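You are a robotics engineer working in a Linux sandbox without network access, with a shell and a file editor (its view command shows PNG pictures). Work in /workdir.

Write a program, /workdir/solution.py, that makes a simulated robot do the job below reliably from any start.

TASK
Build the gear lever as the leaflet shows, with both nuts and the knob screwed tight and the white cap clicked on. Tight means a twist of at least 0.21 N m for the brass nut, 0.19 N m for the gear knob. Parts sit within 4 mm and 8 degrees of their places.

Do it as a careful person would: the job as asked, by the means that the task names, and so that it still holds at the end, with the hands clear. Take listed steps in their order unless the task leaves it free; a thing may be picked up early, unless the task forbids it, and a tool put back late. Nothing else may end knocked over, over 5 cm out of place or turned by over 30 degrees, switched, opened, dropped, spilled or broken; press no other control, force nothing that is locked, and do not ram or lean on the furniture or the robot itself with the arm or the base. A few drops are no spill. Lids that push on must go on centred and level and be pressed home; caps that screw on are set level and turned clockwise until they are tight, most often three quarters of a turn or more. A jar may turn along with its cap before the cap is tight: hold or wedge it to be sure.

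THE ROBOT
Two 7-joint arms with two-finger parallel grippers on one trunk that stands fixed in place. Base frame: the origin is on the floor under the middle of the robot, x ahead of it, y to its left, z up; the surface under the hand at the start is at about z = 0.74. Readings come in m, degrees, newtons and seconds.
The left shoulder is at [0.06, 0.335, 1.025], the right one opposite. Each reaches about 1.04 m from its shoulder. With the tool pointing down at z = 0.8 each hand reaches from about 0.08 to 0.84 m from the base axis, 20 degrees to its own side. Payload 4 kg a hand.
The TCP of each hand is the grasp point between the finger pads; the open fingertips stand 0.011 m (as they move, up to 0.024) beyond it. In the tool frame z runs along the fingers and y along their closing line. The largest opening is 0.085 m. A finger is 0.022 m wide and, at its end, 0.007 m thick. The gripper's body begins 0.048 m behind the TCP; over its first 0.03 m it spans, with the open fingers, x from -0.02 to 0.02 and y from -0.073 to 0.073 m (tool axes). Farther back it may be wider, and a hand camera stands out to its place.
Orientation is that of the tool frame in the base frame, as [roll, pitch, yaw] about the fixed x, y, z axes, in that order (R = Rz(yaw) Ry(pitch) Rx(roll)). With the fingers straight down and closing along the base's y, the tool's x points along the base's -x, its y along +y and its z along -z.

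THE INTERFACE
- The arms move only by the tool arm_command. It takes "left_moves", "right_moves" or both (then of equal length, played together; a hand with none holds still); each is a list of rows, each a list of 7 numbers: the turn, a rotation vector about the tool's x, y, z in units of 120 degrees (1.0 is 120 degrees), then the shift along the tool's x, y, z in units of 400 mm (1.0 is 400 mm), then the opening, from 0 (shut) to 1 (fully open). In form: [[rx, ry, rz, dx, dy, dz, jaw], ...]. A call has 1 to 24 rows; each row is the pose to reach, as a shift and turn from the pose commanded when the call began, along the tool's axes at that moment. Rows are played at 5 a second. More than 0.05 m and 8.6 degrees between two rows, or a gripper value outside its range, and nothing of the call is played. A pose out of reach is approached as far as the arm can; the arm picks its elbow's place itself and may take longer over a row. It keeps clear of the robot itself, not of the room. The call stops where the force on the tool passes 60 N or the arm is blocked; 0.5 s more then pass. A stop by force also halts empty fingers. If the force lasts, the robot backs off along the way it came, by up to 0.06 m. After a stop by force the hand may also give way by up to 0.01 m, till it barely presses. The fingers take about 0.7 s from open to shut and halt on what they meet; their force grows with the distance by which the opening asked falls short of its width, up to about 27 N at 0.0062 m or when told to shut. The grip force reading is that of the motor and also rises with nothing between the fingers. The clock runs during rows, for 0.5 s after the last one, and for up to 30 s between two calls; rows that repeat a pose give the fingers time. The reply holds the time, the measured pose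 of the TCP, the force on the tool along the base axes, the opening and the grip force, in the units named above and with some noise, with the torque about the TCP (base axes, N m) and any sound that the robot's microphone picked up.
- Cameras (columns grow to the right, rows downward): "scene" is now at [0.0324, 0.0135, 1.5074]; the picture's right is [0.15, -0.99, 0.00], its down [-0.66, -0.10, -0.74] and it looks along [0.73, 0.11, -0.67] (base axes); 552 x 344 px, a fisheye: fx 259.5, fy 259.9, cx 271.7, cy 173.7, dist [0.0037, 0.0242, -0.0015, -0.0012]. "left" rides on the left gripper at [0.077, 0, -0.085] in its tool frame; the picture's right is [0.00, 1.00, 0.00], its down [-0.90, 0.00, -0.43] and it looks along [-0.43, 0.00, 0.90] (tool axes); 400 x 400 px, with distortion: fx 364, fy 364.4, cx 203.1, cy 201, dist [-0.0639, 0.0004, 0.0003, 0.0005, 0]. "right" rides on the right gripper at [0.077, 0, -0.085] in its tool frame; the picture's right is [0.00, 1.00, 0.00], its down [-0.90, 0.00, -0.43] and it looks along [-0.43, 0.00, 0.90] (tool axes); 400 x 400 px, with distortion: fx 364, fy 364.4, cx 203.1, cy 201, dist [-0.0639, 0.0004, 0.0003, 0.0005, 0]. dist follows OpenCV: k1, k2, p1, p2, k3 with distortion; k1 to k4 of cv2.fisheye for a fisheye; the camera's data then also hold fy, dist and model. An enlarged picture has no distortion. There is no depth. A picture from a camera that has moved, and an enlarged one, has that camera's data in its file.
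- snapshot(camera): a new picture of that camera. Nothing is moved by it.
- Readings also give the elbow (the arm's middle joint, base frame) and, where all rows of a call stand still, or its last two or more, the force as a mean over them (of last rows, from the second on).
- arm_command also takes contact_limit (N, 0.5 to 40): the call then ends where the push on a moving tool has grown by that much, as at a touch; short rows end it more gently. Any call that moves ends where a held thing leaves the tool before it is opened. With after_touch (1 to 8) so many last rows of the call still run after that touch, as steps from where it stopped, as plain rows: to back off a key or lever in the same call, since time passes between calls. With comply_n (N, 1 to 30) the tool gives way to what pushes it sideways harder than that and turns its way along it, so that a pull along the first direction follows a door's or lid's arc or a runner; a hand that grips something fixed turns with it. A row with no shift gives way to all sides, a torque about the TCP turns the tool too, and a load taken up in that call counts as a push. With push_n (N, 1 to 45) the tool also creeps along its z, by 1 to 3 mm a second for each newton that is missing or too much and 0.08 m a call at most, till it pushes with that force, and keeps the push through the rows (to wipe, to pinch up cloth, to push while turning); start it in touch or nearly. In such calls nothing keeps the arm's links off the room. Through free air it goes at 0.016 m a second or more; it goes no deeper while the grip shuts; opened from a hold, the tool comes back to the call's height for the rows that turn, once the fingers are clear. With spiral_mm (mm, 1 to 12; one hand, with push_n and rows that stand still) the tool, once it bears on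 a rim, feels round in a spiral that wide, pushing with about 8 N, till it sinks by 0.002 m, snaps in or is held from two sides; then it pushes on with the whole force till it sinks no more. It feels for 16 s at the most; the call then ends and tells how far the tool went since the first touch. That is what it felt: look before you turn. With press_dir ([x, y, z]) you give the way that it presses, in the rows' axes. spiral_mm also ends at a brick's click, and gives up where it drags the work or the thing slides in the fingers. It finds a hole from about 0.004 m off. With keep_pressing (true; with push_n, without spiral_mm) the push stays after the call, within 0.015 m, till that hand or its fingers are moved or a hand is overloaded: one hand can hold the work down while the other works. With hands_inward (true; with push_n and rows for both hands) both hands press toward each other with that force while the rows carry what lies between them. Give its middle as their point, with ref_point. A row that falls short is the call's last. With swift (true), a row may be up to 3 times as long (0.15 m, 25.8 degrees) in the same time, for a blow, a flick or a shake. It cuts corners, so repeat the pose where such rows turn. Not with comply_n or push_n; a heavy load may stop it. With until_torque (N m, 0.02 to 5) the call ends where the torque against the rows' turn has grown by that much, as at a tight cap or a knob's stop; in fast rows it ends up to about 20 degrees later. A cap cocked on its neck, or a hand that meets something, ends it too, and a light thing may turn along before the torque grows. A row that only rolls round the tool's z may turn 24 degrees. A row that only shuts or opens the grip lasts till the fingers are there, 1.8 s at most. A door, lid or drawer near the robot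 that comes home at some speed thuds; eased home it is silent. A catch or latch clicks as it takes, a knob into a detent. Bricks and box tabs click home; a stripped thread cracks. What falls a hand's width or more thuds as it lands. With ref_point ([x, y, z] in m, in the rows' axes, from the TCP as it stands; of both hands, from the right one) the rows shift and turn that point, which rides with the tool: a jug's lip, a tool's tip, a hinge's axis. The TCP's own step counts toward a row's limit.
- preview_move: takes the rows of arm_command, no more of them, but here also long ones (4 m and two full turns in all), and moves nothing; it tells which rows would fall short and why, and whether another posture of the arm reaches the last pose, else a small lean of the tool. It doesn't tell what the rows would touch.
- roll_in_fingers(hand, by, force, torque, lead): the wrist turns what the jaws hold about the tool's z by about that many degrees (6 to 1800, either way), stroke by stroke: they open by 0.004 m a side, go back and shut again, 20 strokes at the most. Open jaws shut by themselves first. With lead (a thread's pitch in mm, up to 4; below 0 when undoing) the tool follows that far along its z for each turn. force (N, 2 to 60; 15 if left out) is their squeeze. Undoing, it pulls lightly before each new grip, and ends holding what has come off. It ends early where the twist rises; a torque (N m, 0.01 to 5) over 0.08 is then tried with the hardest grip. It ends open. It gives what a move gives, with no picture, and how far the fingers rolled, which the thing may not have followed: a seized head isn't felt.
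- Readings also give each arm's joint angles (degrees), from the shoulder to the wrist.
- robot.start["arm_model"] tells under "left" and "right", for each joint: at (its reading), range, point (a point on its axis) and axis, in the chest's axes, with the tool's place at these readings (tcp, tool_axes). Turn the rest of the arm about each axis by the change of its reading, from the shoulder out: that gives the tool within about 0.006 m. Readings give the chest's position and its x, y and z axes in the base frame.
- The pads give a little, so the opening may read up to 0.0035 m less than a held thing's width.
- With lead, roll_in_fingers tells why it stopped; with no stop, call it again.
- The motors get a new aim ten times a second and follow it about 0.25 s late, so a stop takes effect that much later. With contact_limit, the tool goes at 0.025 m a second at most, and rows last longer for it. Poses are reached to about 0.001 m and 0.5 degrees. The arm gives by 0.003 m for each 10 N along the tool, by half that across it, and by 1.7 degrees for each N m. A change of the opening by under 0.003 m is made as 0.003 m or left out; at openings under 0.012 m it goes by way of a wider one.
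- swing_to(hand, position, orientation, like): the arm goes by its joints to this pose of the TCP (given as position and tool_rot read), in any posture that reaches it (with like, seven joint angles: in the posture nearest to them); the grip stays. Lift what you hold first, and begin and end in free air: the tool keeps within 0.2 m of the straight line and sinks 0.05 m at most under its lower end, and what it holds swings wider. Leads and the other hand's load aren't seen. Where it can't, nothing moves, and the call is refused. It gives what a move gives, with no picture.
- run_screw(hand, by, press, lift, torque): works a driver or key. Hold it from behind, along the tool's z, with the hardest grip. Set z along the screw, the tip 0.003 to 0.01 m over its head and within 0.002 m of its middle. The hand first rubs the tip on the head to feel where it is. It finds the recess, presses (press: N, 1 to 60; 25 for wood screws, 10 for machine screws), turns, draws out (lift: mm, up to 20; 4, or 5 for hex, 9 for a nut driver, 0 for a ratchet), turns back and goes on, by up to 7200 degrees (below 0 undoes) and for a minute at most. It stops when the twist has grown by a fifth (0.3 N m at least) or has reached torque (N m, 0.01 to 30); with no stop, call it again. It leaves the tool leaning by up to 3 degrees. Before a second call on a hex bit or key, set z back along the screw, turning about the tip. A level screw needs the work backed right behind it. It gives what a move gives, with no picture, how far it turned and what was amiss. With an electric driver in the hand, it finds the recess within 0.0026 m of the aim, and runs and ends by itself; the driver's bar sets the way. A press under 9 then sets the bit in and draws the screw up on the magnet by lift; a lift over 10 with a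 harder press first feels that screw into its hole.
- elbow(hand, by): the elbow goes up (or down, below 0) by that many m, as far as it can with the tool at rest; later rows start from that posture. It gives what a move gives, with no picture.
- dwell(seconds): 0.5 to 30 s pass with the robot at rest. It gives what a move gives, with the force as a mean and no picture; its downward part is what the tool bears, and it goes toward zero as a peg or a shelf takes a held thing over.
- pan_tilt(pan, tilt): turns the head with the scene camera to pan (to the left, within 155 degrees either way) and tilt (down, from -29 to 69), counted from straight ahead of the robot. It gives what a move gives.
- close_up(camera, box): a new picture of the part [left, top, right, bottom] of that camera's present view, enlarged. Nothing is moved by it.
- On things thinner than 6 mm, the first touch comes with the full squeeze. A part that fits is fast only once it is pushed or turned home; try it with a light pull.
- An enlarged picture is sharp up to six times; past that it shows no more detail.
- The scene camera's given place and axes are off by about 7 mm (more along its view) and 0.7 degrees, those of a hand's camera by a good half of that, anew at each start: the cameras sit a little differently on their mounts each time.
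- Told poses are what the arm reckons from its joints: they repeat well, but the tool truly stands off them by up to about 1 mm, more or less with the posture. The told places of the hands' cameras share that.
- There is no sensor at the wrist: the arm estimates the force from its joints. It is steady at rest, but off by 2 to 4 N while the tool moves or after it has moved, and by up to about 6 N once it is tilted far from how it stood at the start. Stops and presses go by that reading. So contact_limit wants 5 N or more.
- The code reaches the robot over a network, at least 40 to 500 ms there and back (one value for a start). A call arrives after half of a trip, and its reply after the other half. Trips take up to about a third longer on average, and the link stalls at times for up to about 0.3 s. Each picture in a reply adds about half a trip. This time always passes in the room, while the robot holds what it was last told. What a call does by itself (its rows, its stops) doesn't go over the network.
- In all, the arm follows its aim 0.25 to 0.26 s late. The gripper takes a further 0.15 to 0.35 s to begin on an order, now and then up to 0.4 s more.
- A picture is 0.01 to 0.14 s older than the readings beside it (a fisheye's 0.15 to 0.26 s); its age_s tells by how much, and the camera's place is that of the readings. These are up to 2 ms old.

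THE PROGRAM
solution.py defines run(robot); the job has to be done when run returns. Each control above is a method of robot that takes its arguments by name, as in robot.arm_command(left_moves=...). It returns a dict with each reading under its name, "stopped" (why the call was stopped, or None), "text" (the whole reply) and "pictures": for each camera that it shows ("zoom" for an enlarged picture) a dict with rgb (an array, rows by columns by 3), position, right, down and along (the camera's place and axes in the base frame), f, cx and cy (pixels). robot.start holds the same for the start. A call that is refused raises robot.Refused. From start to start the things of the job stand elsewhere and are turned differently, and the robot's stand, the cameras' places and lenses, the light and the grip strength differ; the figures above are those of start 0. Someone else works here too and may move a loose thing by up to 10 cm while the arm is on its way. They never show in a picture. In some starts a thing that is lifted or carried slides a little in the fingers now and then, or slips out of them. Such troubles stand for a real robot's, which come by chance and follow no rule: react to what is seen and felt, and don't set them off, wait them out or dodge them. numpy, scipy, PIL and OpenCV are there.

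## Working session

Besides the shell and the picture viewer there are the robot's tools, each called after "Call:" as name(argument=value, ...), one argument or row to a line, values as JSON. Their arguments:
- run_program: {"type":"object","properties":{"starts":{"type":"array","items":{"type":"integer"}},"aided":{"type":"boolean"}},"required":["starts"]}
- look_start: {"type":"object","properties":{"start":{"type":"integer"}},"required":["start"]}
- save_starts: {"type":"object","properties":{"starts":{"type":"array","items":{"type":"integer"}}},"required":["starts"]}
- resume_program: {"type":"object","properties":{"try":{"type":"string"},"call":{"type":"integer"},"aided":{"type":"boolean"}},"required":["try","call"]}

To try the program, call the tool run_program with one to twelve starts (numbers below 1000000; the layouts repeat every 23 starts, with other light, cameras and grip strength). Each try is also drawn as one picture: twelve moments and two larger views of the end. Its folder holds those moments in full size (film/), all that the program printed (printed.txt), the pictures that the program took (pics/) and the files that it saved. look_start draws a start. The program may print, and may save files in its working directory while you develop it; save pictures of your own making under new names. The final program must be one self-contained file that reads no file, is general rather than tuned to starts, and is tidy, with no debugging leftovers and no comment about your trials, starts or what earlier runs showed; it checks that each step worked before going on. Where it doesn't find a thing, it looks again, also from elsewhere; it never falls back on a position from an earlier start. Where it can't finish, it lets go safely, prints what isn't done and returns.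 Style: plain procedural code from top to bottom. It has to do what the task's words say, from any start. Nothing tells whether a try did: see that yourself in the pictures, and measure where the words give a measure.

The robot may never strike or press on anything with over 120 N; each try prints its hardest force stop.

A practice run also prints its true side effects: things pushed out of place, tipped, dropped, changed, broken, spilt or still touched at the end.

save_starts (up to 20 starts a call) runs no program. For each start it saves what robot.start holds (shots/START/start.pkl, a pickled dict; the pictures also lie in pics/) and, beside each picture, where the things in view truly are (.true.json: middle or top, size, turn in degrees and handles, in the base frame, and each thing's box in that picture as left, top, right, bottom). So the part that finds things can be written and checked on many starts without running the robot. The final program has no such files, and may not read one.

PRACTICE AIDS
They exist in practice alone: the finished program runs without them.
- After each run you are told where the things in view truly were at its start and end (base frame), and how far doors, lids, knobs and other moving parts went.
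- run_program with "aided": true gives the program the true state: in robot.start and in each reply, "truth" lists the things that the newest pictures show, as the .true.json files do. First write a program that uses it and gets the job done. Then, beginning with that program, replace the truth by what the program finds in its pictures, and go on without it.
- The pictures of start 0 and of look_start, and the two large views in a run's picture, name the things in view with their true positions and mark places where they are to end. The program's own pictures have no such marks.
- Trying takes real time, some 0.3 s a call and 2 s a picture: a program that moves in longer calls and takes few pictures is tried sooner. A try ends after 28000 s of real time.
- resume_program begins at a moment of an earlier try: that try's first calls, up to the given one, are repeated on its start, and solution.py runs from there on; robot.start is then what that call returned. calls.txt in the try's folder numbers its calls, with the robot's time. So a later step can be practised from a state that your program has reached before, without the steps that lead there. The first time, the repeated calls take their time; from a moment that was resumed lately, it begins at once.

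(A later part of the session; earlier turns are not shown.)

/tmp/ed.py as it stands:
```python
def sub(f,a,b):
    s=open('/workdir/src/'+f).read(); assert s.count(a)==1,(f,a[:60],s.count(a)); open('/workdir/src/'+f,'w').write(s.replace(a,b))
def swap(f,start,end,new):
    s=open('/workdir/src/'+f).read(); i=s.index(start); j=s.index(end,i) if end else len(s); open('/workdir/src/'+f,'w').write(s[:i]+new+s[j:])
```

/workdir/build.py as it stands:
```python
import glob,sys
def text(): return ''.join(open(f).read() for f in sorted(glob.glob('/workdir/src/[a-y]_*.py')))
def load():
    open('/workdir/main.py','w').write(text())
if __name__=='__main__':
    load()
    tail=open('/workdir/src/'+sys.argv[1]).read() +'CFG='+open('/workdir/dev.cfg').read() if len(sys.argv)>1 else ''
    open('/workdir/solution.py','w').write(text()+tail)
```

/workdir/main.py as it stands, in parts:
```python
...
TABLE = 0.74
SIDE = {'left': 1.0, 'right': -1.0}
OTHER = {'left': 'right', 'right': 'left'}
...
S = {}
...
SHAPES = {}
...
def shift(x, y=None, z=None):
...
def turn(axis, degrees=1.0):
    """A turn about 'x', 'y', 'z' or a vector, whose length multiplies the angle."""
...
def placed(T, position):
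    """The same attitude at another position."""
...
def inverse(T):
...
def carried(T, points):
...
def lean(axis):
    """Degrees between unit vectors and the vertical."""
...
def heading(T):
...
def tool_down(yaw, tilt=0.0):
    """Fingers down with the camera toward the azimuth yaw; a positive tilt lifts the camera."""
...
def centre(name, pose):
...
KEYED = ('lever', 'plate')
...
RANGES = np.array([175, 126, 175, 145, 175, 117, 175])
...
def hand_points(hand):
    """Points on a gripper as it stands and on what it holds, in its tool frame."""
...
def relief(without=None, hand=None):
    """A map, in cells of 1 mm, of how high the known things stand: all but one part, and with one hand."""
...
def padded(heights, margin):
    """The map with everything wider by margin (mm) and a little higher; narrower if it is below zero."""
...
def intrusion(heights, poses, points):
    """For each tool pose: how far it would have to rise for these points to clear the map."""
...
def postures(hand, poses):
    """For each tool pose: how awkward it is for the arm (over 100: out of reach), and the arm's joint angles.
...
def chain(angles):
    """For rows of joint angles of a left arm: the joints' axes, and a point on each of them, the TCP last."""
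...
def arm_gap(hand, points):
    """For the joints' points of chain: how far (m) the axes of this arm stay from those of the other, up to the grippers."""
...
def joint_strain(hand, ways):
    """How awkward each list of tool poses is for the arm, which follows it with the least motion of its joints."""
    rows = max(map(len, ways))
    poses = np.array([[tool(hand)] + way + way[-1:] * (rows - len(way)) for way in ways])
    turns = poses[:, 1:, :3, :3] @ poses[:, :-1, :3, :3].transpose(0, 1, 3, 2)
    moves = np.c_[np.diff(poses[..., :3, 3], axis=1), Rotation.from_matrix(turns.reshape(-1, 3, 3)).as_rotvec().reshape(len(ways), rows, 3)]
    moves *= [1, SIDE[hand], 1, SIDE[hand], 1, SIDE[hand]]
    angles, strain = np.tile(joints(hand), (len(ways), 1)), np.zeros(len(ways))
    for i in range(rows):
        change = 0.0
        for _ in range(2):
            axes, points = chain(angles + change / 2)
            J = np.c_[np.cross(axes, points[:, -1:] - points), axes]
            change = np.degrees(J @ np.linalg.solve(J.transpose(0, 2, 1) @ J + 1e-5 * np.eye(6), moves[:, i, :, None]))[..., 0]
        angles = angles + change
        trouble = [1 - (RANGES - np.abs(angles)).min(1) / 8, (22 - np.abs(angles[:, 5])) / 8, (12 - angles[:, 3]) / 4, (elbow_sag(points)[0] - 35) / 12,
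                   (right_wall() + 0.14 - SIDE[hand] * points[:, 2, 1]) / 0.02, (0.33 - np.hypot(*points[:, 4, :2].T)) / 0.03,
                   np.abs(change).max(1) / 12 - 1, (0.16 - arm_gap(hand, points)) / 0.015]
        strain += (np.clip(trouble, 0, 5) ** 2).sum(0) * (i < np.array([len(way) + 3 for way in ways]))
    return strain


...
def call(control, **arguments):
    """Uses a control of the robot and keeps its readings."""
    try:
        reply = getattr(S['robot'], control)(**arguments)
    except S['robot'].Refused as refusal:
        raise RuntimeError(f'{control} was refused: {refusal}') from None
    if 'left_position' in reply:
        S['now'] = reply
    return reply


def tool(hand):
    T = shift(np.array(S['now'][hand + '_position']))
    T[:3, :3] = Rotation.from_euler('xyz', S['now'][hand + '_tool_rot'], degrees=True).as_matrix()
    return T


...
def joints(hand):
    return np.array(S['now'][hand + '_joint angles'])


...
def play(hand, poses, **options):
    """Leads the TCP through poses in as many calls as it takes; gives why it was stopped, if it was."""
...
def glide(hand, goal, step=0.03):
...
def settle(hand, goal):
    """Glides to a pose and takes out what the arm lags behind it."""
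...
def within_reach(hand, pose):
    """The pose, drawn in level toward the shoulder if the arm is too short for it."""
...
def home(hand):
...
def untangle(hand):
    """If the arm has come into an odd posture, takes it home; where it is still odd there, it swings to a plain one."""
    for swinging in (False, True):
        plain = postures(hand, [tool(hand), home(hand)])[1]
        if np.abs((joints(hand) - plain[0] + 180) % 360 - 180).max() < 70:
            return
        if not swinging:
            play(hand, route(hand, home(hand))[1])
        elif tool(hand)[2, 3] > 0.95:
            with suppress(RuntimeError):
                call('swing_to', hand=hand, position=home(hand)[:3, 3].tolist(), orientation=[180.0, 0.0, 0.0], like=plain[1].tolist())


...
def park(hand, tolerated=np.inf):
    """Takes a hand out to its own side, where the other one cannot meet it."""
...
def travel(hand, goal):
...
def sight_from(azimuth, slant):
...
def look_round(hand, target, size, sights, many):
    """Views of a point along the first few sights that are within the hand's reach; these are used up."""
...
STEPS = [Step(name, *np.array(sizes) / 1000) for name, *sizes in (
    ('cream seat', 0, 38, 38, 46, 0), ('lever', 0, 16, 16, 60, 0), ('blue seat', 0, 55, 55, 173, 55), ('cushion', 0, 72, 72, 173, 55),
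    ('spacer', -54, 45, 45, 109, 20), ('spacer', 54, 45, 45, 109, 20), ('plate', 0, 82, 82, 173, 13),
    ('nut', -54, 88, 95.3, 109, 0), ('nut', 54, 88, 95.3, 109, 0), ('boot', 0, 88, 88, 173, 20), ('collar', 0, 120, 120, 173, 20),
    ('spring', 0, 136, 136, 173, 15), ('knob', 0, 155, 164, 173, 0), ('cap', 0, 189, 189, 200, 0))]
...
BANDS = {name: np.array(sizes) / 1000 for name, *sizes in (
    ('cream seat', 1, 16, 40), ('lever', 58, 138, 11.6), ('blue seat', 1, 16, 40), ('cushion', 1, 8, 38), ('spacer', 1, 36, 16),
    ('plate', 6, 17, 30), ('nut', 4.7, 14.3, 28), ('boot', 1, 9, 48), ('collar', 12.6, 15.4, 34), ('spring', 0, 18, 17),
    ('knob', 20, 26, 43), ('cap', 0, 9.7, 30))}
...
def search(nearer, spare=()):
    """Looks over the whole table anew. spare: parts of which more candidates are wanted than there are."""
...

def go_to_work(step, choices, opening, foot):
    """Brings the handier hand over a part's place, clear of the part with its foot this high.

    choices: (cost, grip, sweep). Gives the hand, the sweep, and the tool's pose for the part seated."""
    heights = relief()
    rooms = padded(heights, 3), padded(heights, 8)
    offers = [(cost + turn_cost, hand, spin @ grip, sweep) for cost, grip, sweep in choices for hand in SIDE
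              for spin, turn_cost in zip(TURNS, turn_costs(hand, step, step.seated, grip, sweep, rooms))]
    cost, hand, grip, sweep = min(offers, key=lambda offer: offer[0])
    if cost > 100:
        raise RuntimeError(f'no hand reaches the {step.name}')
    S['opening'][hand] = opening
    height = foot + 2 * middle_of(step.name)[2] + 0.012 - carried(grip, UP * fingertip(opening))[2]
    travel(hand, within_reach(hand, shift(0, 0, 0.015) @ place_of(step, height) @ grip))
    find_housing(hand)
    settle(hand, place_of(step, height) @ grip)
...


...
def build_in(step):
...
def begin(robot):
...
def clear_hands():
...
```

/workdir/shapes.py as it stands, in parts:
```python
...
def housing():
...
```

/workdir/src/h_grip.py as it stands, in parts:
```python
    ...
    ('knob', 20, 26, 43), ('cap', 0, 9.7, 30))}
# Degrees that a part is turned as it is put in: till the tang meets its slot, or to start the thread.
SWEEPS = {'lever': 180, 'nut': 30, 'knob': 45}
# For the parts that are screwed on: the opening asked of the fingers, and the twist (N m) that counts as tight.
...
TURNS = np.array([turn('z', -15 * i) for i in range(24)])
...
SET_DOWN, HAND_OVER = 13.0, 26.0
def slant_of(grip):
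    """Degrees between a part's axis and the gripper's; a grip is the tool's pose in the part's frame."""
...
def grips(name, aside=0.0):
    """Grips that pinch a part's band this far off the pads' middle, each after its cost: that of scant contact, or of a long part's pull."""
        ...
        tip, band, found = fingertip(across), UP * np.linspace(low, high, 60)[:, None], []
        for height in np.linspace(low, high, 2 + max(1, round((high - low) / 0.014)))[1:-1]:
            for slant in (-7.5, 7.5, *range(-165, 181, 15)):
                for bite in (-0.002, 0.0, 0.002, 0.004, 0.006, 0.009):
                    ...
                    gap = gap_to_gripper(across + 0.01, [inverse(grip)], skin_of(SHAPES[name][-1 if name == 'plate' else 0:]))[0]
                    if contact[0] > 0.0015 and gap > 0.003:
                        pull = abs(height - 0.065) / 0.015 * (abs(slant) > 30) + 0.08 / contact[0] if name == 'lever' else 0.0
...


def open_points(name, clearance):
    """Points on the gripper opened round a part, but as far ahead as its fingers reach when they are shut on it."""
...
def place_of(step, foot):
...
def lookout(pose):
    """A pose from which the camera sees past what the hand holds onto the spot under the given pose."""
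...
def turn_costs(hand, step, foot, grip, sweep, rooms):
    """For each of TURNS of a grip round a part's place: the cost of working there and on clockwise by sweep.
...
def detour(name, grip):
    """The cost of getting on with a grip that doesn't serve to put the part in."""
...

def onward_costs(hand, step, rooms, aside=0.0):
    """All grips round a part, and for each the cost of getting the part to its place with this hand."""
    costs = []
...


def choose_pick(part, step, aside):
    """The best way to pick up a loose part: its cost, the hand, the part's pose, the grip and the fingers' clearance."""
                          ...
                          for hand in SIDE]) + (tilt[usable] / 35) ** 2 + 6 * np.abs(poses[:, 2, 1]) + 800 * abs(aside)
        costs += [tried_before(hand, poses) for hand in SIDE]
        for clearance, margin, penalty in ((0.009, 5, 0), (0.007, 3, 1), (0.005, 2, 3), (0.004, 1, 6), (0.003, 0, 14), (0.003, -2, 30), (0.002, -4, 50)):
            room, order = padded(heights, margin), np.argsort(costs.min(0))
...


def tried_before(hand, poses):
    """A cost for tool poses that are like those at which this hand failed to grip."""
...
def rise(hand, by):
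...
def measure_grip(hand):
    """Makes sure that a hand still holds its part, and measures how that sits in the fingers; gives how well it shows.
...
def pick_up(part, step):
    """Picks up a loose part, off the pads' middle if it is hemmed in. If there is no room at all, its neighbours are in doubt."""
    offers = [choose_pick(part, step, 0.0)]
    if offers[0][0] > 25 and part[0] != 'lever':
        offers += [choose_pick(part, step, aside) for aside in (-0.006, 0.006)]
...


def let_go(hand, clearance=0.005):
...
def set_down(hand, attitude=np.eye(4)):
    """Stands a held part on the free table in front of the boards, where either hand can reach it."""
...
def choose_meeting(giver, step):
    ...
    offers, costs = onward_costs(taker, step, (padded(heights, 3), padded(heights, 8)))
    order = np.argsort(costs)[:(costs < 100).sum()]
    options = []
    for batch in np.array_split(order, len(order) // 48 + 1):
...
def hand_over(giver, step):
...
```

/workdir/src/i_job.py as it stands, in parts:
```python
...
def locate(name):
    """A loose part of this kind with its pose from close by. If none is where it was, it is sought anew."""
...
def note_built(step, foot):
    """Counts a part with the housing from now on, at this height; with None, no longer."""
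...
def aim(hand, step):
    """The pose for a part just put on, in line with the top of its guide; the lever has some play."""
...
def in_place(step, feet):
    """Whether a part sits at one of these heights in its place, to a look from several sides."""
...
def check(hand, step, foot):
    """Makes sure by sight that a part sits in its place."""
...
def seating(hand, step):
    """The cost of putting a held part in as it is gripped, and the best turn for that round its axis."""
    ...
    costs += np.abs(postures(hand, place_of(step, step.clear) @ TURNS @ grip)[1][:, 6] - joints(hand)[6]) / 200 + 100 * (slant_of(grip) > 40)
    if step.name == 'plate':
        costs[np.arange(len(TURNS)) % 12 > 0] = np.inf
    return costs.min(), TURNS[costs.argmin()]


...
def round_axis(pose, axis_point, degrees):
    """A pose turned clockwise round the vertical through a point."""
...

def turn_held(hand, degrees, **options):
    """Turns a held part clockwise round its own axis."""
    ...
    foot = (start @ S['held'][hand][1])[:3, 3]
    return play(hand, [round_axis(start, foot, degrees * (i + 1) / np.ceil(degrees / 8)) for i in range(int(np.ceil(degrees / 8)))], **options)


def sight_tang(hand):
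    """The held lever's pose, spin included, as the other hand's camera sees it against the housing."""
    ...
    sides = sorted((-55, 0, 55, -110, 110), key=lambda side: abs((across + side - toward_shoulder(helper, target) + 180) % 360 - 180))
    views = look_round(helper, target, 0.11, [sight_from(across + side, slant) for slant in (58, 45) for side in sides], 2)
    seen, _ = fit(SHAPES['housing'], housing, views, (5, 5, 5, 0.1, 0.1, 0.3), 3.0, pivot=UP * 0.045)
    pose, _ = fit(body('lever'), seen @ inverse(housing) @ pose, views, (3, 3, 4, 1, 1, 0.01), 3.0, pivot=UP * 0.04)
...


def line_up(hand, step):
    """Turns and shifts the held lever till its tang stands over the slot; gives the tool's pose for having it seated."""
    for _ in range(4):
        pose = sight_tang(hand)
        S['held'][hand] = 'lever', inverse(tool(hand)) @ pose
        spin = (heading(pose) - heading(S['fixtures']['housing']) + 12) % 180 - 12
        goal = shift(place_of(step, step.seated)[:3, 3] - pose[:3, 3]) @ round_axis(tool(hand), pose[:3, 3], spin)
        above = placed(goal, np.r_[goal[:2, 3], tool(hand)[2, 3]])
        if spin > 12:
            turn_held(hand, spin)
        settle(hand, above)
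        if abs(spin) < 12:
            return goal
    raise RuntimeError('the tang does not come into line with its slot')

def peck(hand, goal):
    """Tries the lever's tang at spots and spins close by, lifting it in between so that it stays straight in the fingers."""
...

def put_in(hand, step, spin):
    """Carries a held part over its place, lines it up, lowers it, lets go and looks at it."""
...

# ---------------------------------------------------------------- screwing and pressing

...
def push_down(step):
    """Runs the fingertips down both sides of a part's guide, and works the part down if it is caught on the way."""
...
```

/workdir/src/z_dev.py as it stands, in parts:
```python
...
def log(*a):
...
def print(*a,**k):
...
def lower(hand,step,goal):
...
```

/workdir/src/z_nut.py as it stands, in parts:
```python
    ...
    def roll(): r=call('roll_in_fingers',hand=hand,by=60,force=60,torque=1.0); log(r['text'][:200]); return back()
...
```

```bash
cd /workdir && cat > /tmp/e1.py <<'E'
exec(open('/tmp/ed.py').read())
sub('h_grip.py', "# Degrees that a part is turned as it is put in: till the tang meets its slot, or to start the thread.\nSWEEPS = {'lever': 180, 'nut': 30, 'knob': 45}", "# Degrees that a part is turned as it is put on, to start its thread.\nSWEEPS = {'nut': 30, 'knob': 45}")
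sub('h_grip.py', """        for height in np.linspace(low, high, 2 + max(1, round((high - low) / 0.014)))[1:-1]:
""", """        heights, least = (3, 0.008) if name == 'spring' else (max(1, round((high - low) / 0.014)), 0.0015)
        for height in np.linspace(low, high, heights + 2)[1:-1]:
""")
sub('h_grip.py', "if contact[0] > 0.0015 and gap", "if contact[0] > least and gap")
swap('h_grip.py', "def onward_costs", "def choose_pick", '''def over_spins(name, costs):
    """The costs of TURNS at a part's place, for each of TURNS of its grip. A keyed part fits at two spins alone."""
    if name not in KEYED:
        return np.full(len(TURNS), costs.min())
    costs = np.minimum(costs, np.roll(costs, len(TURNS) // 2))
    return costs if S['spin known'] else np.full(len(TURNS), np.minimum(costs, costs.min() + 20).mean())


def onward_costs(hand, step, rooms, aside=0.0):
    """All grips round a part, and for each the cost of getting the part to its place with this hand."""
    costs = []
    for cost, grip in grips(step.name, aside):
        direct = np.full(len(TURNS), np.inf)
        if slant_of(grip) < 35:
            direct = over_spins(step.name, turn_costs(hand, step, step.put_on, grip, SWEEPS.get(step.name, 0), rooms))
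        costs.append(cost + np.minimum(direct, detour(step.name, grip)))
    return np.concatenate([TURNS @ grip for _, grip in grips(step.name, aside)]), np.concatenate(costs)


''')
sub('h_grip.py', """    offers = [choose_pick(part, step, 0.0)]
""", """    S['spin known'] = part[0] == 'plate'
    offers = [choose_pick(part, step, 0.0)]
""")
sub('h_grip.py', """    order = np.argsort(costs)[:(costs < 100).sum()]
""", """    costs += HAND_OVER * (lean(-offers[:, :3, 2]) > 53)
    order = np.argsort(costs)[:(costs < 100).sum()]
""")
sub('i_job.py', """    if step.name == 'plate':
        costs[np.arange""", """    if S['spin known']:
        costs[np.arange""")
sub('i_job.py', """    views = look_round(helper, target, 0.11, [sight_from(across + side, slant) for slant in (58, 45) for side in sides], 2)
""", """    views, sights = [], [sight_from(across + side, slant) for slant in (58, 45) for side in sides]
    for _ in range(2):
        views += look_round(helper, target, 0.11, sights, 1)
        park(helper)
    if not views and S['spin known']:
        return pose
""")
swap('i_job.py', "def line_up", "def peck", '''def line_up(hand, step):
    """Brings the held lever's tang over its slot and gives the tool's pose for having it seated; None if it stands across."""
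    pose = sight_tang(hand)
    S['held'][hand], S['spin known'] = ('lever', inverse(tool(hand)) @ pose), True
    spin = (heading(pose) - heading(S['fixtures']['housing']) + 90) % 180 - 90
    if abs(spin) > 12:
        return None
    goal = shift(place_of(step, step.seated)[:3, 3] - pose[:3, 3]) @ round_axis(tool(hand), pose[:3, 3], spin)
    settle(hand, placed(goal, np.r_[goal[:2, 3], tool(hand)[2, 3]]))
    return goal


''')
swap('i_job.py', "def put_in", "# ---------------------------------------------------------------- screwing", '''def hover(hand, step, spin):
    """Carries a held part over its place and lines it up; gives the tool's pose for having it put on, if it lines up."""
    station = lookout(place_of(step, step.clear) @ spin @ inverse(S['held'][hand][1]))
    station = shift(0, 0, max(0.0, intrusion(padded(relief(), 10), [station], hand_points(hand))[0])) @ station
    travel(hand, within_reach(hand, station))
    measure_grip(hand)
    goal = aim(hand, step) @ spin @ inverse(S['held'][hand][1])
    above = shift(0, 0, step.clear - step.put_on) @ goal
    glide(hand, within_reach(hand, placed(above, np.r_[above[:2, 3], max(tool(hand)[2, 3], above[2, 3])])), 0.02)
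    settle(hand, above)
    return line_up(hand, step) if step.name == 'lever' else goal


def put_in(hand, step, goal):
    """Lowers a held part into its place, lets go and looks at it."""
    name, above = step.name, tool(hand)[2, 3]
    lowest = np.clip(intrusion(padded(relief(), 3), [goal], open_points(name, 0.005))[0], -0.001, step.slide)
    if not lower(hand, step, shift(0, 0, lowest) @ goal):
        rise(hand, above - tool(hand)[2, 3])
        raise RuntimeError(f'the {name} does not go in')
    if name in SWEEPS:
        turn_held(hand, SWEEPS[name])
    let_go(hand)
    rise(hand, max(0.03, above - tool(hand)[2, 3] + 0.015))
    check(hand, step, step.put_on)


def fit_part(step):
    """Fetches a step's part, grips it anew or passes it on till a hand can put it in, and puts it in.

    The spring has no room for the fingers of both hands: it is laid down instead."""
    if S['astray'] and not S['held']:
        if step.slide and S['troubles'] % 2:
            push_down(step)
        if in_place(step, np.unique(np.linspace(step.seated, step.put_on, 3))):
            return note_built(step, step.put_on)
    for _ in range(8):
        if not S['held']:
            part = locate(step.name)
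            S['astray'] = False
            pick_up(part, step)
        hand, = S['held']
        if measure_grip(hand) < 0.2:
            set_down(hand, tool(hand) @ S['held'][hand][1])
            continue
        cost, spin = seating(hand, step)
        other_way = detour(step.name, inverse(S['held'][hand][1]))
        if cost < min(other_way + 6, 100):
            goal = hover(hand, step, spin)
            if goal is not None:
                return put_in(hand, step, goal)
        elif other_way < HAND_OVER:
            set_down(hand)
        elif step.name == 'spring':
            set_down(hand, tool_down(0) @ S['held'][hand][1])
        else:
            hand_over(hand, step)
    raise RuntimeError(f'no grip on the {step.name} serves to put it in')


''')
sub('i_job.py', "def turn_held(hand, degrees, **options):", "def turn_held(hand, degrees):")
sub('i_job.py', """    return play(hand, [round_axis(start, foot, degrees * (i + 1) / np.ceil(degrees / 8)) for i in range(int(np.ceil(degrees / 8)))], **options)""",
 """    play(hand, [round_axis(start, foot, part) for part in np.linspace(0, degrees, degrees // 8 + 2)[1:]])""")
E
python3 /tmp/e1.py && python3 build.py z_dev.py && grep -h "lever housing middle" -r runs/*/result* 2>/dev/null | head -2; ls runs/027_start12; python3 - <<'E'
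import glob,pickle,numpy as np
seen={}
for f in sorted(glob.glob('/workdir/runs/02*/state1.pkl')):
    n=int(f.split('_start')[1].split('/')[0])%23
    H=pickle.load(open(f,'rb'))['fixtures']['housing']; seen[n]=(f.split('/')[3],H[:2,3].round(3),round(np.degrees(np.arctan2(H[1,0],H[0,0]))))
for n in sorted(seen): print(n,seen[n])
E
```

```text
calls.txt
film
film.png
fits
log.txt
pics
printed.txt
solution.py
state0.pkl
state1.pkl
state10.pkl
state11.pkl
state12.pkl
state13.pkl
state2.pkl
state3.pkl
state4.pkl
state5.pkl
state6.pkl
state7.pkl
state8.pkl
state9.pkl
stock310.pkl
stock67.pkl
0 ('024_start0', array([ 0.645, -0.008]), 101)
1 ('025_start24', array([ 0.692, -0.127]), 149)
2 ('026_start2', array([ 0.678, -0.06 ]), 175)
3 ('025_start26', array([0.645, 0.042]), 21)
4 ('023_start4', array([ 0.628, -0.05 ]), 151)
5 ('026_start5', array([0.635, 0.072]), 156)
6 ('025_start29', array([0.6  , 0.048]), 169)
7 ('026_start7', array([ 0.602, -0.125]), 102)
8 ('026_start8', array([0.644, 0.042]), 162)
9 ('026_start9', array([ 0.641, -0.086]), 90)
10 ('025_start33', array([ 0.609, -0.024]), 12)
11 ('024_start11', array([0.607, 0.023]), 168)
12 ('027_start12', array([ 0.578, -0.122]), 23)
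13 ('027_start13', array([ 0.693, -0.056]), 33)
14 ('027_start14', array([0.586, 0.037]), 62)
15 ('027_start15', array([ 0.654, -0.027]), 99)
16 ('027_start16', array([ 0.649, -0.011]), 151)
17 ('027_start17', array([ 0.604, -0.041]), 116)
18 ('027_start18', array([ 0.604, -0.117]), 141)
19 ('027_start19', array([0.695, 0.022]), 97)
```

```bash
cd /workdir && cat > /tmp/dry.py <<'E'
import sys; sys.path.insert(0,'/workdir')
from dbg import *
import inspect
cv2.setNumThreads(1)
OUT=[]; TR={'spin':0}
def setpose(h,T,j=None):
    S['now'][h+'_position']=T[:3,3].copy(); S['now'][h+'_tool_rot']=Rotation.from_matrix(T[:3,:3]).as_euler('xyz',degrees=True); S['now'][h+'_joint angles']=postures(h,[T])[1][0] if j is None else j
def follow(h,poses):
    a=joints(h)[None]; P=tool(h)
    for Q in poses:
        m=np.r_[(Q-P)[:3,3],Rotation.from_matrix(Q[:3,:3]@P[:3,:3].T).as_rotvec()]*[1,SIDE[h],1,SIDE[h],1,SIDE[h]]; ch=0.
        for _ in range(2):
            ax,pt=chain(a+ch/2); J=np.c_[np.cross(ax,pt[:,-1:]-pt),ax]
            ch=np.degrees(J@np.linalg.solve(J.transpose(0,2,1)@J+1e-5*np.eye(6),m[None,:,None]))[...,0]
        a=a+ch; P=Q
        TR['gap']=min(TR['gap'],arm_gap(h,chain(a)[1])[0])
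        if (np.abs(a)>RANGES+3).any() and OUT[-1:]!=['LIMIT']: OUT.append('LIMIT')
    setpose(h,P,a[0]); S['now']['time_s']+=0.2*len(poses)+0.8
def fcall(control,**a):
    if control=='elbow':
        h=a['hand']; j=postures(h,[tool(h)])[1][0]; setpose(h,tool(h),joints(h)+(j-joints(h)+180)%360-180)
    if control=='swing_to': OUT.append('SWING'); setpose(a['hand'],home(a['hand']))
    return {'text':'snap','stopped':None}
def fplay(h,poses,**o): follow(h,poses); S['now'][h+'_width']=BANDS[S['held'][h][0]][2] if h in S['held'] else S['opening'][h]
def fjaws(h,o): S['opening'][h]=o
_route=route
def froute(h,g):
    t,p=_route(h,g)
    if t>8: OUT.append('%s:%s t%.0f'%(h[0],[f.function for f in inspect.stack()[2:5] if f.function!='travel'][0],t))
    return t,p
def spy(n,f):
    g=getattr(main,n)
    def w(*a,**k):
        r=g(*a,**k); OUT.append(f(r,*a)); return r
    setattr(main,n,w)
def ffit(solids,pose,views,*a,**k):
    if solids[0] is SHAPES['lever'][1] : return pose,0.6
    if len(solids)==2 and solids[0] is SHAPES['lever'][0]:
        if not S['spin known']: pose=pose@turn('z',TR['spin'])
    return pose,0.6*(len(views)>0)
main.call=fcall; main.play=fplay; main.jaws=fjaws; main.route=froute; main.fit=ffit; main.look=lambda h,t,s:{}; main.holds=lambda h,n:True
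main.refind=lambda part,views:(0.6*(len(views)>0),part[1]); main.command=lambda *a,**k:None; main.wring=lambda *a,**k:bool(k)
spy('take',lambda r,h,n,p,g,*a:'TAKE-%s%.0f'%(h[0],slant_of(g))); spy('set_down',lambda *a:'DOWN'); spy('seating',lambda r,*a:'s%.0f'%r[0])
spy('go_to_work',lambda r,*a:'WORK-%s%d/%.0f'%(r[0][0],r[1],lean(-r[2][:3,2])))
_lr=look_round
def flr(h,t,s,si,m):
    v=_lr(h,t,s,si,m)
    if len(v)<m: OUT.append('FEW%d/%d'%(len(v),m))
    return v
main.look_round=flr
def start(run,k=0,housing=None,spin=0):
    St=pickle.load(open('/workdir/runs/%s/state%d.pkl'%(run,k),'rb'))
    class R: start={'time_s':0,'left_gripper_force':30,'right_gripper_force':30,'left_width':0.085,'right_width':0.085}
    begin(R); S.update(fixtures=St['fixtures'],parts=St['parts']); TR.update(spin=spin,gap=9); OUT.clear()
    if housing is not None: S['fixtures']['housing']=shift(housing[0],housing[1],TABLE)@turn('z',housing[2])
    for i,z in St['built'].items(): note_built(STEPS[i],z)
    for h in SIDE: setpose(h,shift(0.42,0.03+0.43*SIDE[h],1.02)@tool_down(20*SIDE[h]))
def do(i):
    S.update(failed=[],astray=False,troubles=0); OUT.append('|%d'%i)
    try: build_in(STEPS[i])
    except RuntimeError as e: OUT.append('ERROR '+str(e)); S['held'].clear(); note_built(STEPS[i],STEPS[i].seated)
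def report(*a): print(*a,' '.join(OUT),'gap %.0f'%(TR['gap']*1000),'time %.0f'%S['now']['time_s'],flush=True)
E
cat > /tmp/d1.py <<'E'
exec(open('/tmp/dry.py').read())
for run in sys.argv[1].split(','):
    for spin in eval(sys.argv[2]):
        t=time.time(); start(run,1,None,spin); do(1); report(run,spin,'cpu%.0f'%(time.time()-t))
E
(python3 /tmp/d1.py 027_start13,027_start18 "range(0,180,30)" > /tmp/o1 2>&1 &) ; python3 /tmp/d1.py 027_start19,027_start15 "range(0,180,30)"; sleep 10; cat /tmp/o1
```

```text
027_start19 0 cpu6 |1 TAKE-l105 s229 TAKE-r15 s4 s112 l:take t600 TAKE-l75 s121 TAKE-r15 s4 gap 194 time 124
027_start19 30 cpu4 |1 TAKE-l105 s229 TAKE-r15 s4 s4 gap 194 time 94
027_start19 60 cpu5 |1 TAKE-l105 s229 TAKE-r15 s4 s4 gap 199 time 94
027_start19 90 cpu4 |1 TAKE-l105 s229 TAKE-r15 s4 gap 204 time 66
027_start19 120 cpu4 |1 TAKE-l105 s229 TAKE-r15 s4 s6 gap 204 time 86
027_start19 150 cpu6 |1 TAKE-l105 s229 TAKE-r15 s4 s116 l:take t400 TAKE-l75 s221 TAKE-r15 s5 gap 204 time 122
027_start15 0 cpu3 |1 TAKE-r30 s8 s8 gap 194 time 89
027_start15 30 cpu3 |1 TAKE-r30 s8 gap 194 time 58
027_start15 60 cpu5 |1 TAKE-r30 s8 s115 TAKE-l30 s8 gap 155 time 96
027_start15 90 cpu4 |1 TAKE-r30 s8 s10 gap 194 time 91
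027_start15 120 cpu3 |1 TAKE-r30 s8 s9 gap 194 time 91
027_start15 150 cpu3 |1 TAKE-r30 s8 s8 gap 194 time 83
027_start13 0 cpu4 |1 r:take t33 TAKE-r30 s8 s115 TAKE-l30 s12 FEW0/1 gap 159 time 99
027_start13 30 cpu3 |1 r:take t33 TAKE-r30 s8 s8 gap 195 time 70
027_start13 60 cpu3 |1 r:take t33 TAKE-r30 s8 s8 gap 198 time 75
027_start13 90 cpu3 |1 r:take t33 TAKE-r30 s8 s12 gap 197 time 70
027_start13 120 cpu4 |1 r:take t33 TAKE-r30 s8 s9 gap 198 time 85
027_start13 150 cpu4 |1 r:take t33 TAKE-r30 s8 s9 gap 198 time 87
027_start18 0 cpu3 |1 TAKE-l15 s4 s4 gap 189 time 68
027_start18 30 cpu3 |1 TAKE-l15 s4 s5 gap 143 time 80
027_start18 60 cpu5 |1 TAKE-l15 s4 s112 TAKE-r75 s119 TAKE-l8 s3 gap 189 time 99
027_start18 90 cpu3 |1 TAKE-l15 s4 s5 gap 179 time 65
027_start18 120 cpu3 |1 TAKE-l15 s4 s4 gap 189 time 65
027_start18 150 cpu3 |1 TAKE-l15 s4 s4 gap 189 time 66
```

```bash
cd /workdir && python3 - <<'E'
import glob,re,collections
C=collections.Counter()
for f in sorted(glob.glob('runs/02[3-7]*/log.txt')):
    L=open(f).read().split('\n'); ho=False
    for i,l in enumerate(L):
        if l.endswith(' hand_over'): ho=True
        if 'PRINT' in l or 'STEP' in l: ho=False
        m=re.search(r' take (\w+) (.*) slant (\d+) lean (\d+)',l)
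        if m:
            ok=any('took' in x for x in L[i+1:i+8] if True)
            if not ho and int(m[4])>35: C[(m[2],int(m[3]),int(m[4])//5*5,ok)]+=1
            if ho: C[('HO',m[2],int(m[3]),ok)]+=1
            ho=False
for k in sorted(C,key=str): print(k,C[k])
E
```

```text
('HO', 'cap', 0, True) 1
('HO', 'knob', 0, True) 4
('HO', 'knob', 8, True) 4
('HO', 'lever', 0, False) 1
('HO', 'lever', 0, True) 29
('HO', 'lever', 105, True) 6
('HO', 'lever', 75, True) 64
('HO', 'lever', 90, False) 1
('HO', 'lever', 90, True) 59
('HO', 'nut', 0, True) 2
('HO', 'nut', 15, True) 1
('HO', 'spacer', 0, True) 2
('HO', 'spacer', 180, True) 2
('HO', 'spacer', 8, True) 1
('HO', 'spring', 0, False) 1
('HO', 'spring', 30, True) 1
('HO', 'spring', 8, False) 5
('plate', 0, 50, False) 1
('spacer', 45, 45, False) 2
('spacer', 45, 45, True) 10
('spring', 120, 50, False) 1
('spring', 45, 40, False) 1
('spring', 90, 35, False) 1
('spring', 90, 40, False) 1
```

```bash
cd /workdir && cat > /tmp/e2.py <<'E'
exec(open('/tmp/ed.py').read())
sub('h_grip.py', """        costs += [tried_before(hand, poses) for hand in SIDE]
""", """        costs += np.array([tried_before(hand, poses) for hand in SIDE]) + 1.5 * np.maximum(tilt[usable] - 50, 0)
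""")
sub('h_grip.py', """    costs += HAND_OVER * (lean(-offers[:, :3, 2]) > 53)
""", """    costs += HAND_OVER * (lean(-offers[:, :3, 2]) > 53) + 100 * (offers[:, :3, 2] @ held[2, :3] > 0.37)
""")
E
python3 /tmp/e2.py; python3 - <<'E'
s=open('/tmp/dry.py').read()
s=s.replace("    if housing is not None:","""    for f in sorted(glob.glob('/workdir/runs/%s/fits/*.pkl'%run))[:60]:
        D=pickle.load(open(f,'rb'))
        if D['who']=='refind' and D['found'][1]>0.4:
            S['parts']=[(n,D['found'][0]) if n==D['name'] and np.linalg.norm(centre(n,p)-centre(n,D['found'][0]))<0.03 else (n,p) for n,p in S['parts']]
    if housing is not None:""")
open('/tmp/dry.py','w').write(s)
E
(python3 /tmp/d1.py 027_start13,027_start18,025_start24,026_start2,026_start5 "range(0,180,30)" > /tmp/o1 2>&1 &) ; python3 /tmp/d1.py 027_start19,027_start15,024_start11,025_start29,027_start12 "range(0,180,30)"; sleep 15; cat /tmp/o1
```

```text
027_start19 0 cpu6 |1 TAKE-l105 s229 TAKE-r15 s4 s112 l:take t600 TAKE-l75 s121 TAKE-r15 s4 gap 194 time 124
027_start19 30 cpu4 |1 TAKE-l105 s229 TAKE-r15 s4 s4 gap 202 time 96
027_start19 60 cpu4 |1 TAKE-l105 s229 TAKE-r15 s4 s4 gap 199 time 95
027_start19 90 cpu3 |1 TAKE-l105 s229 TAKE-r15 s4 gap 204 time 66
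027_start19 120 cpu4 |1 TAKE-l105 s229 TAKE-r15 s4 s6 gap 204 time 86
027_start19 150 cpu5 |1 TAKE-l105 s229 TAKE-r15 s4 s112 l:take t801 TAKE-l75 s328 TAKE-r15 s4 gap 203 time 125
027_start15 0 cpu4 |1 TAKE-l105 s229 TAKE-r0 s1 s2 gap 238 time 86
027_start15 30 cpu3 |1 TAKE-l105 s229 TAKE-r0 s1 gap 238 time 62
027_start15 60 cpu4 |1 TAKE-l105 s229 TAKE-r0 s1 s1 gap 238 time 84
027_start15 90 cpu4 |1 TAKE-l105 s229 TAKE-r0 s1 s1 gap 238 time 87
027_start15 120 cpu4 |1 TAKE-l105 s229 TAKE-r0 s1 s1 gap 238 time 88
027_start15 150 cpu4 |1 TAKE-l105 s229 TAKE-r0 s1 s2 gap 238 time 88
024_start11 0 cpu4 |1 TAKE-l75 s119 l:hand_over t51 TAKE-r0 s0 s0 gap 201 time 91
024_start11 30 cpu4 |1 TAKE-l75 s119 l:hand_over t51 TAKE-r0 s0 s1 gap 201 time 94
024_start11 60 cpu4 |1 TAKE-l75 s119 l:hand_over t51 TAKE-r0 s0 s0 gap 201 time 89
024_start11 90 cpu4 |1 TAKE-l75 s119 l:hand_over t51 TAKE-r0 s0 s0 gap 201 time 88
024_start11 120 cpu4 |1 TAKE-l75 s119 l:hand_over t51 TAKE-r0 s0 s0 gap 201 time 88
024_start11 150 cpu4 |1 TAKE-l75 s119 l:hand_over t51 TAKE-r0 s0 s0 gap 201 time 91
025_start29 0 cpu4 |1 TAKE-l105 s230 TAKE-r0 s1 s1 gap 239 time 88
025_start29 30 cpu4 |1 TAKE-l105 s230 TAKE-r0 s1 s1 gap 239 time 89
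025_start29 60 cpu4 |1 TAKE-l105 s230 TAKE-r0 s1 s1 gap 239 time 88
025_start29 90 cpu4 |1 TAKE-l105 s230 TAKE-r0 s1 s1 gap 239 time 90
025_start29 120 cpu4 |1 TAKE-l105 s230 TAKE-r0 s1 s1 gap 239 time 93
025_start29 150 cpu4 |1 TAKE-l105 s230 TAKE-r0 s1 s1 gap 239 time 89
027_start12 0 cpu4 |1 l:take t18 TAKE-l105 s230 TAKE-r0 s0 s0 gap 226 time 87
027_start12 30 cpu4 |1 l:take t18 TAKE-l105 s230 TAKE-r0 s0 s0 gap 226 time 89
027_start12 60 cpu4 |1 l:take t18 TAKE-l105 s230 TAKE-r0 s0 s0 gap 226 time 86
027_start12 90 cpu4 |1 l:take t18 TAKE-l105 s230 TAKE-r0 s0 s0 gap 226 time 85
027_start12 120 cpu4 |1 l:take t18 TAKE-l105 s230 TAKE-r0 s0 gap 226 time 65
027_start12 150 cpu4 |1 l:take t18 TAKE-l105 s230 TAKE-r0 s0 s0 gap 226 time 87
027_start13 0 cpu4 |1 TAKE-l75 s119 TAKE-r8 s2 gap 176 time 70
027_start13 30 cpu4 |1 TAKE-l75 s119 TAKE-r8 s2 s2 gap 176 time 91
027_start13 60 cpu4 |1 TAKE-l75 s119 TAKE-r8 s2 s3 gap 176 time 92
027_start13 90 cpu4 |1 TAKE-l75 s119 TAKE-r8 s2 s10 gap 176 time 92
027_start13 120 cpu4 |1 TAKE-l75 s119 TAKE-r8 s2 s7 gap 176 time 97
027_start13 150 cpu4 |1 TAKE-l75 s119 TAKE-r8 s2 s3 gap 176 time 97
027_start18 0 cpu3 |1 TAKE-l15 s4 s5 gap 144 time 78
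027_start18 30 cpu3 |1 TAKE-l15 s4 s4 gap 144 time 77
027_start18 60 cpu3 |1 TAKE-l15 s4 s4 gap 144 time 77
027_start18 90 cpu3 |1 TAKE-l15 s4 s4 gap 144 time 76
027_start18 120 cpu3 |1 TAKE-l15 s4 s5 gap 144 time 88
027_start18 150 cpu5 |1 TAKE-l15 s4 s112 TAKE-r75 s119 TAKE-l8 s3 gap 144 time 109
025_start24 0 cpu4 |1 l:take t9 TAKE-l105 s229 TAKE-r0 s1 s1 gap 206 time 103
025_start24 30 cpu4 |1 l:take t9 TAKE-l105 s229 TAKE-r0 s1 s2 gap 200 time 104
025_start24 60 cpu4 |1 l:take t9 TAKE-l105 s229 TAKE-r0 s1 s1 gap 219 time 101
025_start24 90 cpu4 |1 l:take t9 TAKE-l105 s229 TAKE-r0 s1 gap 219 time 75
025_start24 120 cpu4 |1 l:take t9 TAKE-l105 s229 TAKE-r0 s1 s1 gap 214 time 101
025_start24 150 cpu4 |1 l:take t9 TAKE-l105 s229 TAKE-r0 s1 s1 gap 153 time 104
026_start2 0 cpu4 |1 TAKE-l105 s228 l:hand_over t29 TAKE-r0 s2 l:look_round t24 gap 234 time 73
026_start2 30 cpu4 |1 TAKE-l105 s228 l:hand_over t29 TAKE-r0 s2 l:look_round t24 s2 l:look_round t24 gap 234 time 99
026_start2 60 cpu5 |1 TAKE-l105 s228 l:hand_over t29 TAKE-r0 s2 l:look_round t24 s4 l:look_round t24 gap 234 time 100
026_start2 90 cpu4 |1 TAKE-l105 s228 l:hand_over t29 TAKE-r0 s2 l:look_round t24 s3 l:look_round t24 gap 234 time 101
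026_start2 120 cpu4 |1 TAKE-l105 s228 l:hand_over t29 TAKE-r0 s2 l:look_round t24 s2 l:look_round t24 gap 234 time 100
026_start2 150 cpu4 |1 TAKE-l105 s228 l:hand_over t29 TAKE-r0 s2 l:look_round t24 s2 l:look_round t24 gap 234 time 99
026_start5 0 cpu3 |1 TAKE-l0 s0 s0 r:look_round t9 r:park t21 gap 116 time 78
026_start5 30 cpu3 |1 TAKE-l0 s0 gap 180 time 51
026_start5 60 cpu4 |1 TAKE-l0 s0 s0 r:park t22 gap 115 time 79
026_start5 90 cpu3 |1 TAKE-l0 s0 s0 r:look_round t18 r:park t20 gap 119 time 82
026_start5 120 cpu3 |1 TAKE-l0 s0 s0 gap 155 time 80
026_start5 150 cpu3 |1 TAKE-l0 s0 s1 gap 130 time 82
```

```bash
cd /workdir && sed -i 's|(0.16 - arm_gap(hand, points)) / 0.015\]|(0.16 - arm_gap(hand, points)) / 0.008]|' src/f_arm.py && python3 - <<'E'
s=open('/tmp/dry.py').read()
s=s.replace("    t,p=_route(h,g)\n","""    t,p=_route(h,g)
    from scipy.spatial import cKDTree
    o=OTHER[h]; d=cKDTree(carried(tool(o),hand_points(o))).query(np.concatenate([carried(q,hand_points(h)) for q in p]),distance_upper_bound=0.05)[0].min()
    if d<0.03: OUT.append('NEAR%.0f'%(d*1000))
""")
open('/tmp/dry.py','w').write(s)
E
cat > /tmp/d2.py <<'E'
exec(open('/tmp/dry.py').read())
for run,h in eval(sys.argv[1]):
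    t=time.time(); start(run,0,h,60)
    for i in range(14): do(i)
    clear_hands(); report(run,h,'cpu%.0f'%(time.time()-t))
E
(python3 /tmp/d1.py 026_start5,027_start19,027_start18 "range(0,180,30)" > /tmp/o1 2>&1 &) ; python3 /tmp/d2.py "[('027_start19',None),('027_start13',None),('027_start19',(0.705,0.0,30)),('027_start19',(0.705,0.0,160))]"; cat /tmp/o1
```

```text
027_start19 None cpu21 |0 TAKE-l7 s2 |1 TAKE-l105 s229 TAKE-r15 s4 s4 |2 TAKE-l8 s6 |3 l:take t10 TAKE-l8 s4 |4 TAKE-l15 s7 |5 TAKE-l0 s3 |6 TAKE-l8 s5 |7 TAKE-r7 s4 WORK-r45/8 |8 TAKE-l8 s3 WORK-l90/0 |9 TAKE-l15 s5 |10 TAKE-r15 s4 |11 r:take t29 TAKE-r15 s6 |12 TAKE-r15 s5 WORK-l90/15 |13 r:take t22 TAKE-r15 s7 WORK-l0/12 gap 194 time 555
027_start13 None cpu21 |0 TAKE-l7 s5 |1 TAKE-l75 s119 TAKE-r8 s2 s3 |2 TAKE-l15 s7 |3 TAKE-l15 s5 |4 TAKE-l8 s5 |5 TAKE-l30 s10 |6 TAKE-l15 s7 |7 TAKE-r0 s0 WORK-r90/0 |8 TAKE-r8 s6 WORK-r60/15 |9 TAKE-r8 s3 |10 TAKE-r7 s2 |11 TAKE-r8 s4 |12 TAKE-r8 s3 WORK-r90/8 |13 TAKE-r8 s5 WORK-r0/12 gap 177 time 518
027_start19 (0.705, 0.0, 30) cpu24 |0 TAKE-l7 s3 |1 TAKE-l105 s229 TAKE-r15 s4 s7 |2 TAKE-l15 s7 |3 TAKE-l15 s5 |4 TAKE-l8 s2 |5 TAKE-l15 s9 |6 TAKE-l15 s6 |7 TAKE-r0 s2 WORK-r90/0 |8 TAKE-r15 s10 WORK-r45/15 |9 TAKE-r15 s4 |10 TAKE-r15 s4 |11 r:take t29 TAKE-r15 s6 |12 TAKE-r15 s5 WORK-l90/15 |13 r:take t22 TAKE-r15 s7 WORK-l0/12 gap 177 time 539
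027_start19 (0.705, 0.0, 160) cpu26 |0 TAKE-l7 s2 |1 TAKE-l105 s229 TAKE-r15 s4 s112 l:take t600 TAKE-l75 s221 TAKE-r15 s4 |2 TAKE-l15 s7 |3 TAKE-l15 s5 |4 TAKE-l15 s9 |5 TAKE-l0 s2 |6 TAKE-l15 s6 |7 TAKE-r15 s9 WORK-l45/15 |8 TAKE-r0 s2 WORK-l90/0 |9 TAKE-r15 s4 |10 TAKE-r15 s4 |11 r:take t29 TAKE-r15 s6 |12 TAKE-r15 s5 WORK-r90/15 |13 r:take t22 TAKE-r15 s6 WORK-r0/12 gap 197 time 581
026_start5 0 cpu3 |1 TAKE-l0 s0 s0 NEAR21 r:look_round t9 NEAR28 r:park t21 NEAR28 gap 116 time 78
026_start5 30 cpu2 |1 TAKE-l0 s0 gap 180 time 51
026_start5 60 cpu3 |1 TAKE-l0 s0 s0 NEAR17 NEAR29 r:park t22 NEAR28 gap 115 time 79
026_start5 90 cpu3 |1 TAKE-l0 s0 s0 NEAR28 r:look_round t18 NEAR25 r:park t20 gap 119 time 82
026_start5 120 cpu3 |1 TAKE-l0 s0 s0 NEAR22 NEAR16 gap 155 time 80
026_start5 150 cpu3 |1 TAKE-l0 s0 s1 gap 130 time 82
027_start19 0 cpu6 |1 TAKE-l105 s229 TAKE-r15 s4 s112 l:take t600 TAKE-l75 s121 TAKE-r15 s4 gap 194 time 124
027_start19 30 cpu4 |1 TAKE-l105 s229 TAKE-r15 s4 s4 gap 202 time 96
027_start19 60 cpu4 |1 TAKE-l105 s229 TAKE-r15 s4 s4 gap 199 time 95
027_start19 90 cpu3 |1 TAKE-l105 s229 TAKE-r15 s4 gap 204 time 66
027_start19 120 cpu4 |1 TAKE-l105 s229 TAKE-r15 s4 s6 gap 204 time 86
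027_start19 150 cpu7 |1 TAKE-l105 s229 TAKE-r15 s4 s112 l:take t801 TAKE-l75 s328 TAKE-r15 s4 gap 203 time 125
027_start18 0 cpu3 |1 TAKE-l15 s4 NEAR26 NEAR26 s5 gap 144 time 78
027_start18 30 cpu3 |1 TAKE-l15 s4 NEAR26 NEAR26 s4 gap 144 time 77
027_start18 60 cpu3 |1 TAKE-l15 s4 NEAR26 NEAR26 s4 gap 144 time 77
027_start18 90 cpu3 |1 TAKE-l15 s4 NEAR26 NEAR26 s4 gap 144 time 76
027_start18 120 cpu3 |1 TAKE-l15 s4 NEAR26 NEAR26 s5 NEAR25 gap 144 time 88
027_start18 150 cpu5 |1 TAKE-l15 s4 NEAR26 NEAR26 s112 TAKE-r75 s119 TAKE-l8 s3 gap 144 time 109
```

```bash
cd /workdir && grep -n "arm_gap" src/*.py
```

```text
src/e_room.py:145:def arm_gap(hand, points):
src/e_room.py:170:                   np.abs(change).max(1) / 12 - 1, (0.16 - arm_gap(hand, points)) / 0.015]
src/g_look.py:73:        cost += 100 * (intrusion(clear, poses, hand_points(hand)) > 0) + 100 * (arm_gap(hand, chain(angles)[1]) < 0.17)
```

```bash
cd /workdir && sed -i 's|(0.16 - arm_gap(hand, points)) / 0.015\]|(0.16 - arm_gap(hand, points)) / 0.008]|' src/e_room.py && python3 build.py z_dev.py && (python3 /tmp/d1.py 026_start5,027_start18,025_start26,026_start8,027_start14 "range(0,180,45)" > /tmp/o1 2>&1 &) ; cd /workdir; python3 /tmp/d2.py "[('026_start5',None),('027_start12',None),('025_start24',None)]"; sleep 8; cat /tmp/o1
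```

```text
026_start5 None cpu24 |0 TAKE-l0 s0 |1 TAKE-l0 s0 s0 NEAR26 NEAR25 NEAR28 |2 TAKE-l0 s3 |3 TAKE-l0 s1 |4 TAKE-l0 s4 |5 TAKE-l0 s0 |6 TAKE-l0 s3 |7 TAKE-l0 s2 WORK-l90/0 |8 TAKE-r8 s3 WORK-l90/0 |9 TAKE-r8 s4 |10 TAKE-r8 s2 |11 TAKE-l8 s4 |12 r:look_round t11 TAKE-r8 s4 WORK-l180/0 |13 TAKE-r135 s247 TAKE-l0 s0 WORK-l0/0 gap 173 time 575
027_start12 None cpu23 |0 TAKE-r0 s0 |1 TAKE-l105 s230 TAKE-r0 s0 s0 |2 TAKE-r0 s3 |3 TAKE-l8 s3 |4 TAKE-l0 s2 |5 TAKE-l30 s10 |6 TAKE-r8 s4 |7 TAKE-r0 s1 WORK-r90/0 |8 TAKE-r0 s0 WORK-r90/0 |9 TAKE-r0 s0 |10 TAKE-r0 s0 |11 TAKE-r0 s2 |12 TAKE-r165 s373 r:hand_over t14 TAKE-l8 s3 WORK-r180/0 |13 TAKE-r0 s0 WORK-r0/0 gap 226 time 551
025_start24 None cpu23 |0 TAKE-r90 s227 NEAR29 TAKE-l15 s5 |1 TAKE-l105 s229 TAKE-r0 s1 s1 |2 TAKE-r7 s5 |3 TAKE-r15 s4 |4 TAKE-r8 s2 |5 TAKE-r8 s2 |6 TAKE-l30 s116 DOWN TAKE-r0 s3 |7 TAKE-r8 s3 WORK-r90/0 |8 TAKE-r8 s3 WORK-r90/0 |9 TAKE-r0 s1 |10 TAKE-r0 s1 |11 TAKE-r0 s3 |12 TAKE-r30 s10 WORK-r180/0 |13 TAKE-r8 s2 WORK-r0/0 gap 199 time 599
026_start5 0 cpu3 |1 TAKE-l0 s0 s0 NEAR21 NEAR17 NEAR28 gap 173 time 77
026_start5 45 cpu3 |1 TAKE-l0 s0 s0 NEAR23 NEAR21 gap 172 time 76
026_start5 90 cpu3 |1 TAKE-l0 s0 s0 NEAR24 NEAR17 gap 148 time 79
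026_start5 135 cpu3 |1 TAKE-l0 s0 s1 NEAR26 NEAR25 gap 144 time 82
027_start18 0 cpu3 |1 TAKE-l15 s4 NEAR26 NEAR26 s5 gap 144 time 78
027_start18 45 cpu3 |1 TAKE-l15 s4 NEAR26 NEAR26 s4 gap 144 time 77
027_start18 90 cpu3 |1 TAKE-l15 s4 NEAR26 NEAR26 s4 gap 144 time 76
027_start18 135 cpu3 |1 TAKE-l15 s4 NEAR26 NEAR26 s9 NEAR22 gap 144 time 87
025_start26 0 cpu3 |1 TAKE-l8 s2 s2 gap 177 time 76
025_start26 45 cpu3 |1 TAKE-l8 s2 s2 NEAR18 r:look_round t18 NEAR14 r:park t18 gap 132 time 82
025_start26 90 cpu3 |1 TAKE-l8 s2 s2 gap 177 time 74
025_start26 135 cpu3 |1 TAKE-l8 s2 s2 NEAR24 NEAR23 gap 156 time 80
026_start8 0 cpu4 |1 TAKE-l105 s229 TAKE-r8 s3 s3 gap 160 time 98
026_start8 45 cpu4 |1 TAKE-l105 s229 TAKE-r8 s3 s10 gap 160 time 105
026_start8 90 cpu4 |1 TAKE-l105 s229 TAKE-r8 s3 s3 gap 160 time 103
026_start8 135 cpu4 |1 TAKE-l105 s229 TAKE-r8 s3 gap 160 time 76
<string>:24: UserWarning: Gimbal lock detected. Setting third angle to zero since it is not possible to uniquely determine all angles.
/workdir/main.py:1055: UserWarning: Gimbal lock detected. Setting third angle to zero since it is not possible to uniquely determine all angles.
  call('elbow', hand=hand, by=min(0.35, float(below * (1 - (9 / degrees) ** 2))))
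027_start14 0 cpu4 |1 TAKE-l90 s225 TAKE-r0 s0 s0 gap 225 time 77
027_start14 45 cpu4 |1 TAKE-l90 s225 TAKE-r0 s0 s0 gap 225 time 77
027_start14 90 cpu4 |1 TAKE-l90 s225 TAKE-r0 s0 s1 gap 225 time 78
027_start14 135 cpu4 |1 TAKE-l90 s225 TAKE-r0 s0 s0 gap 211 time 77
```

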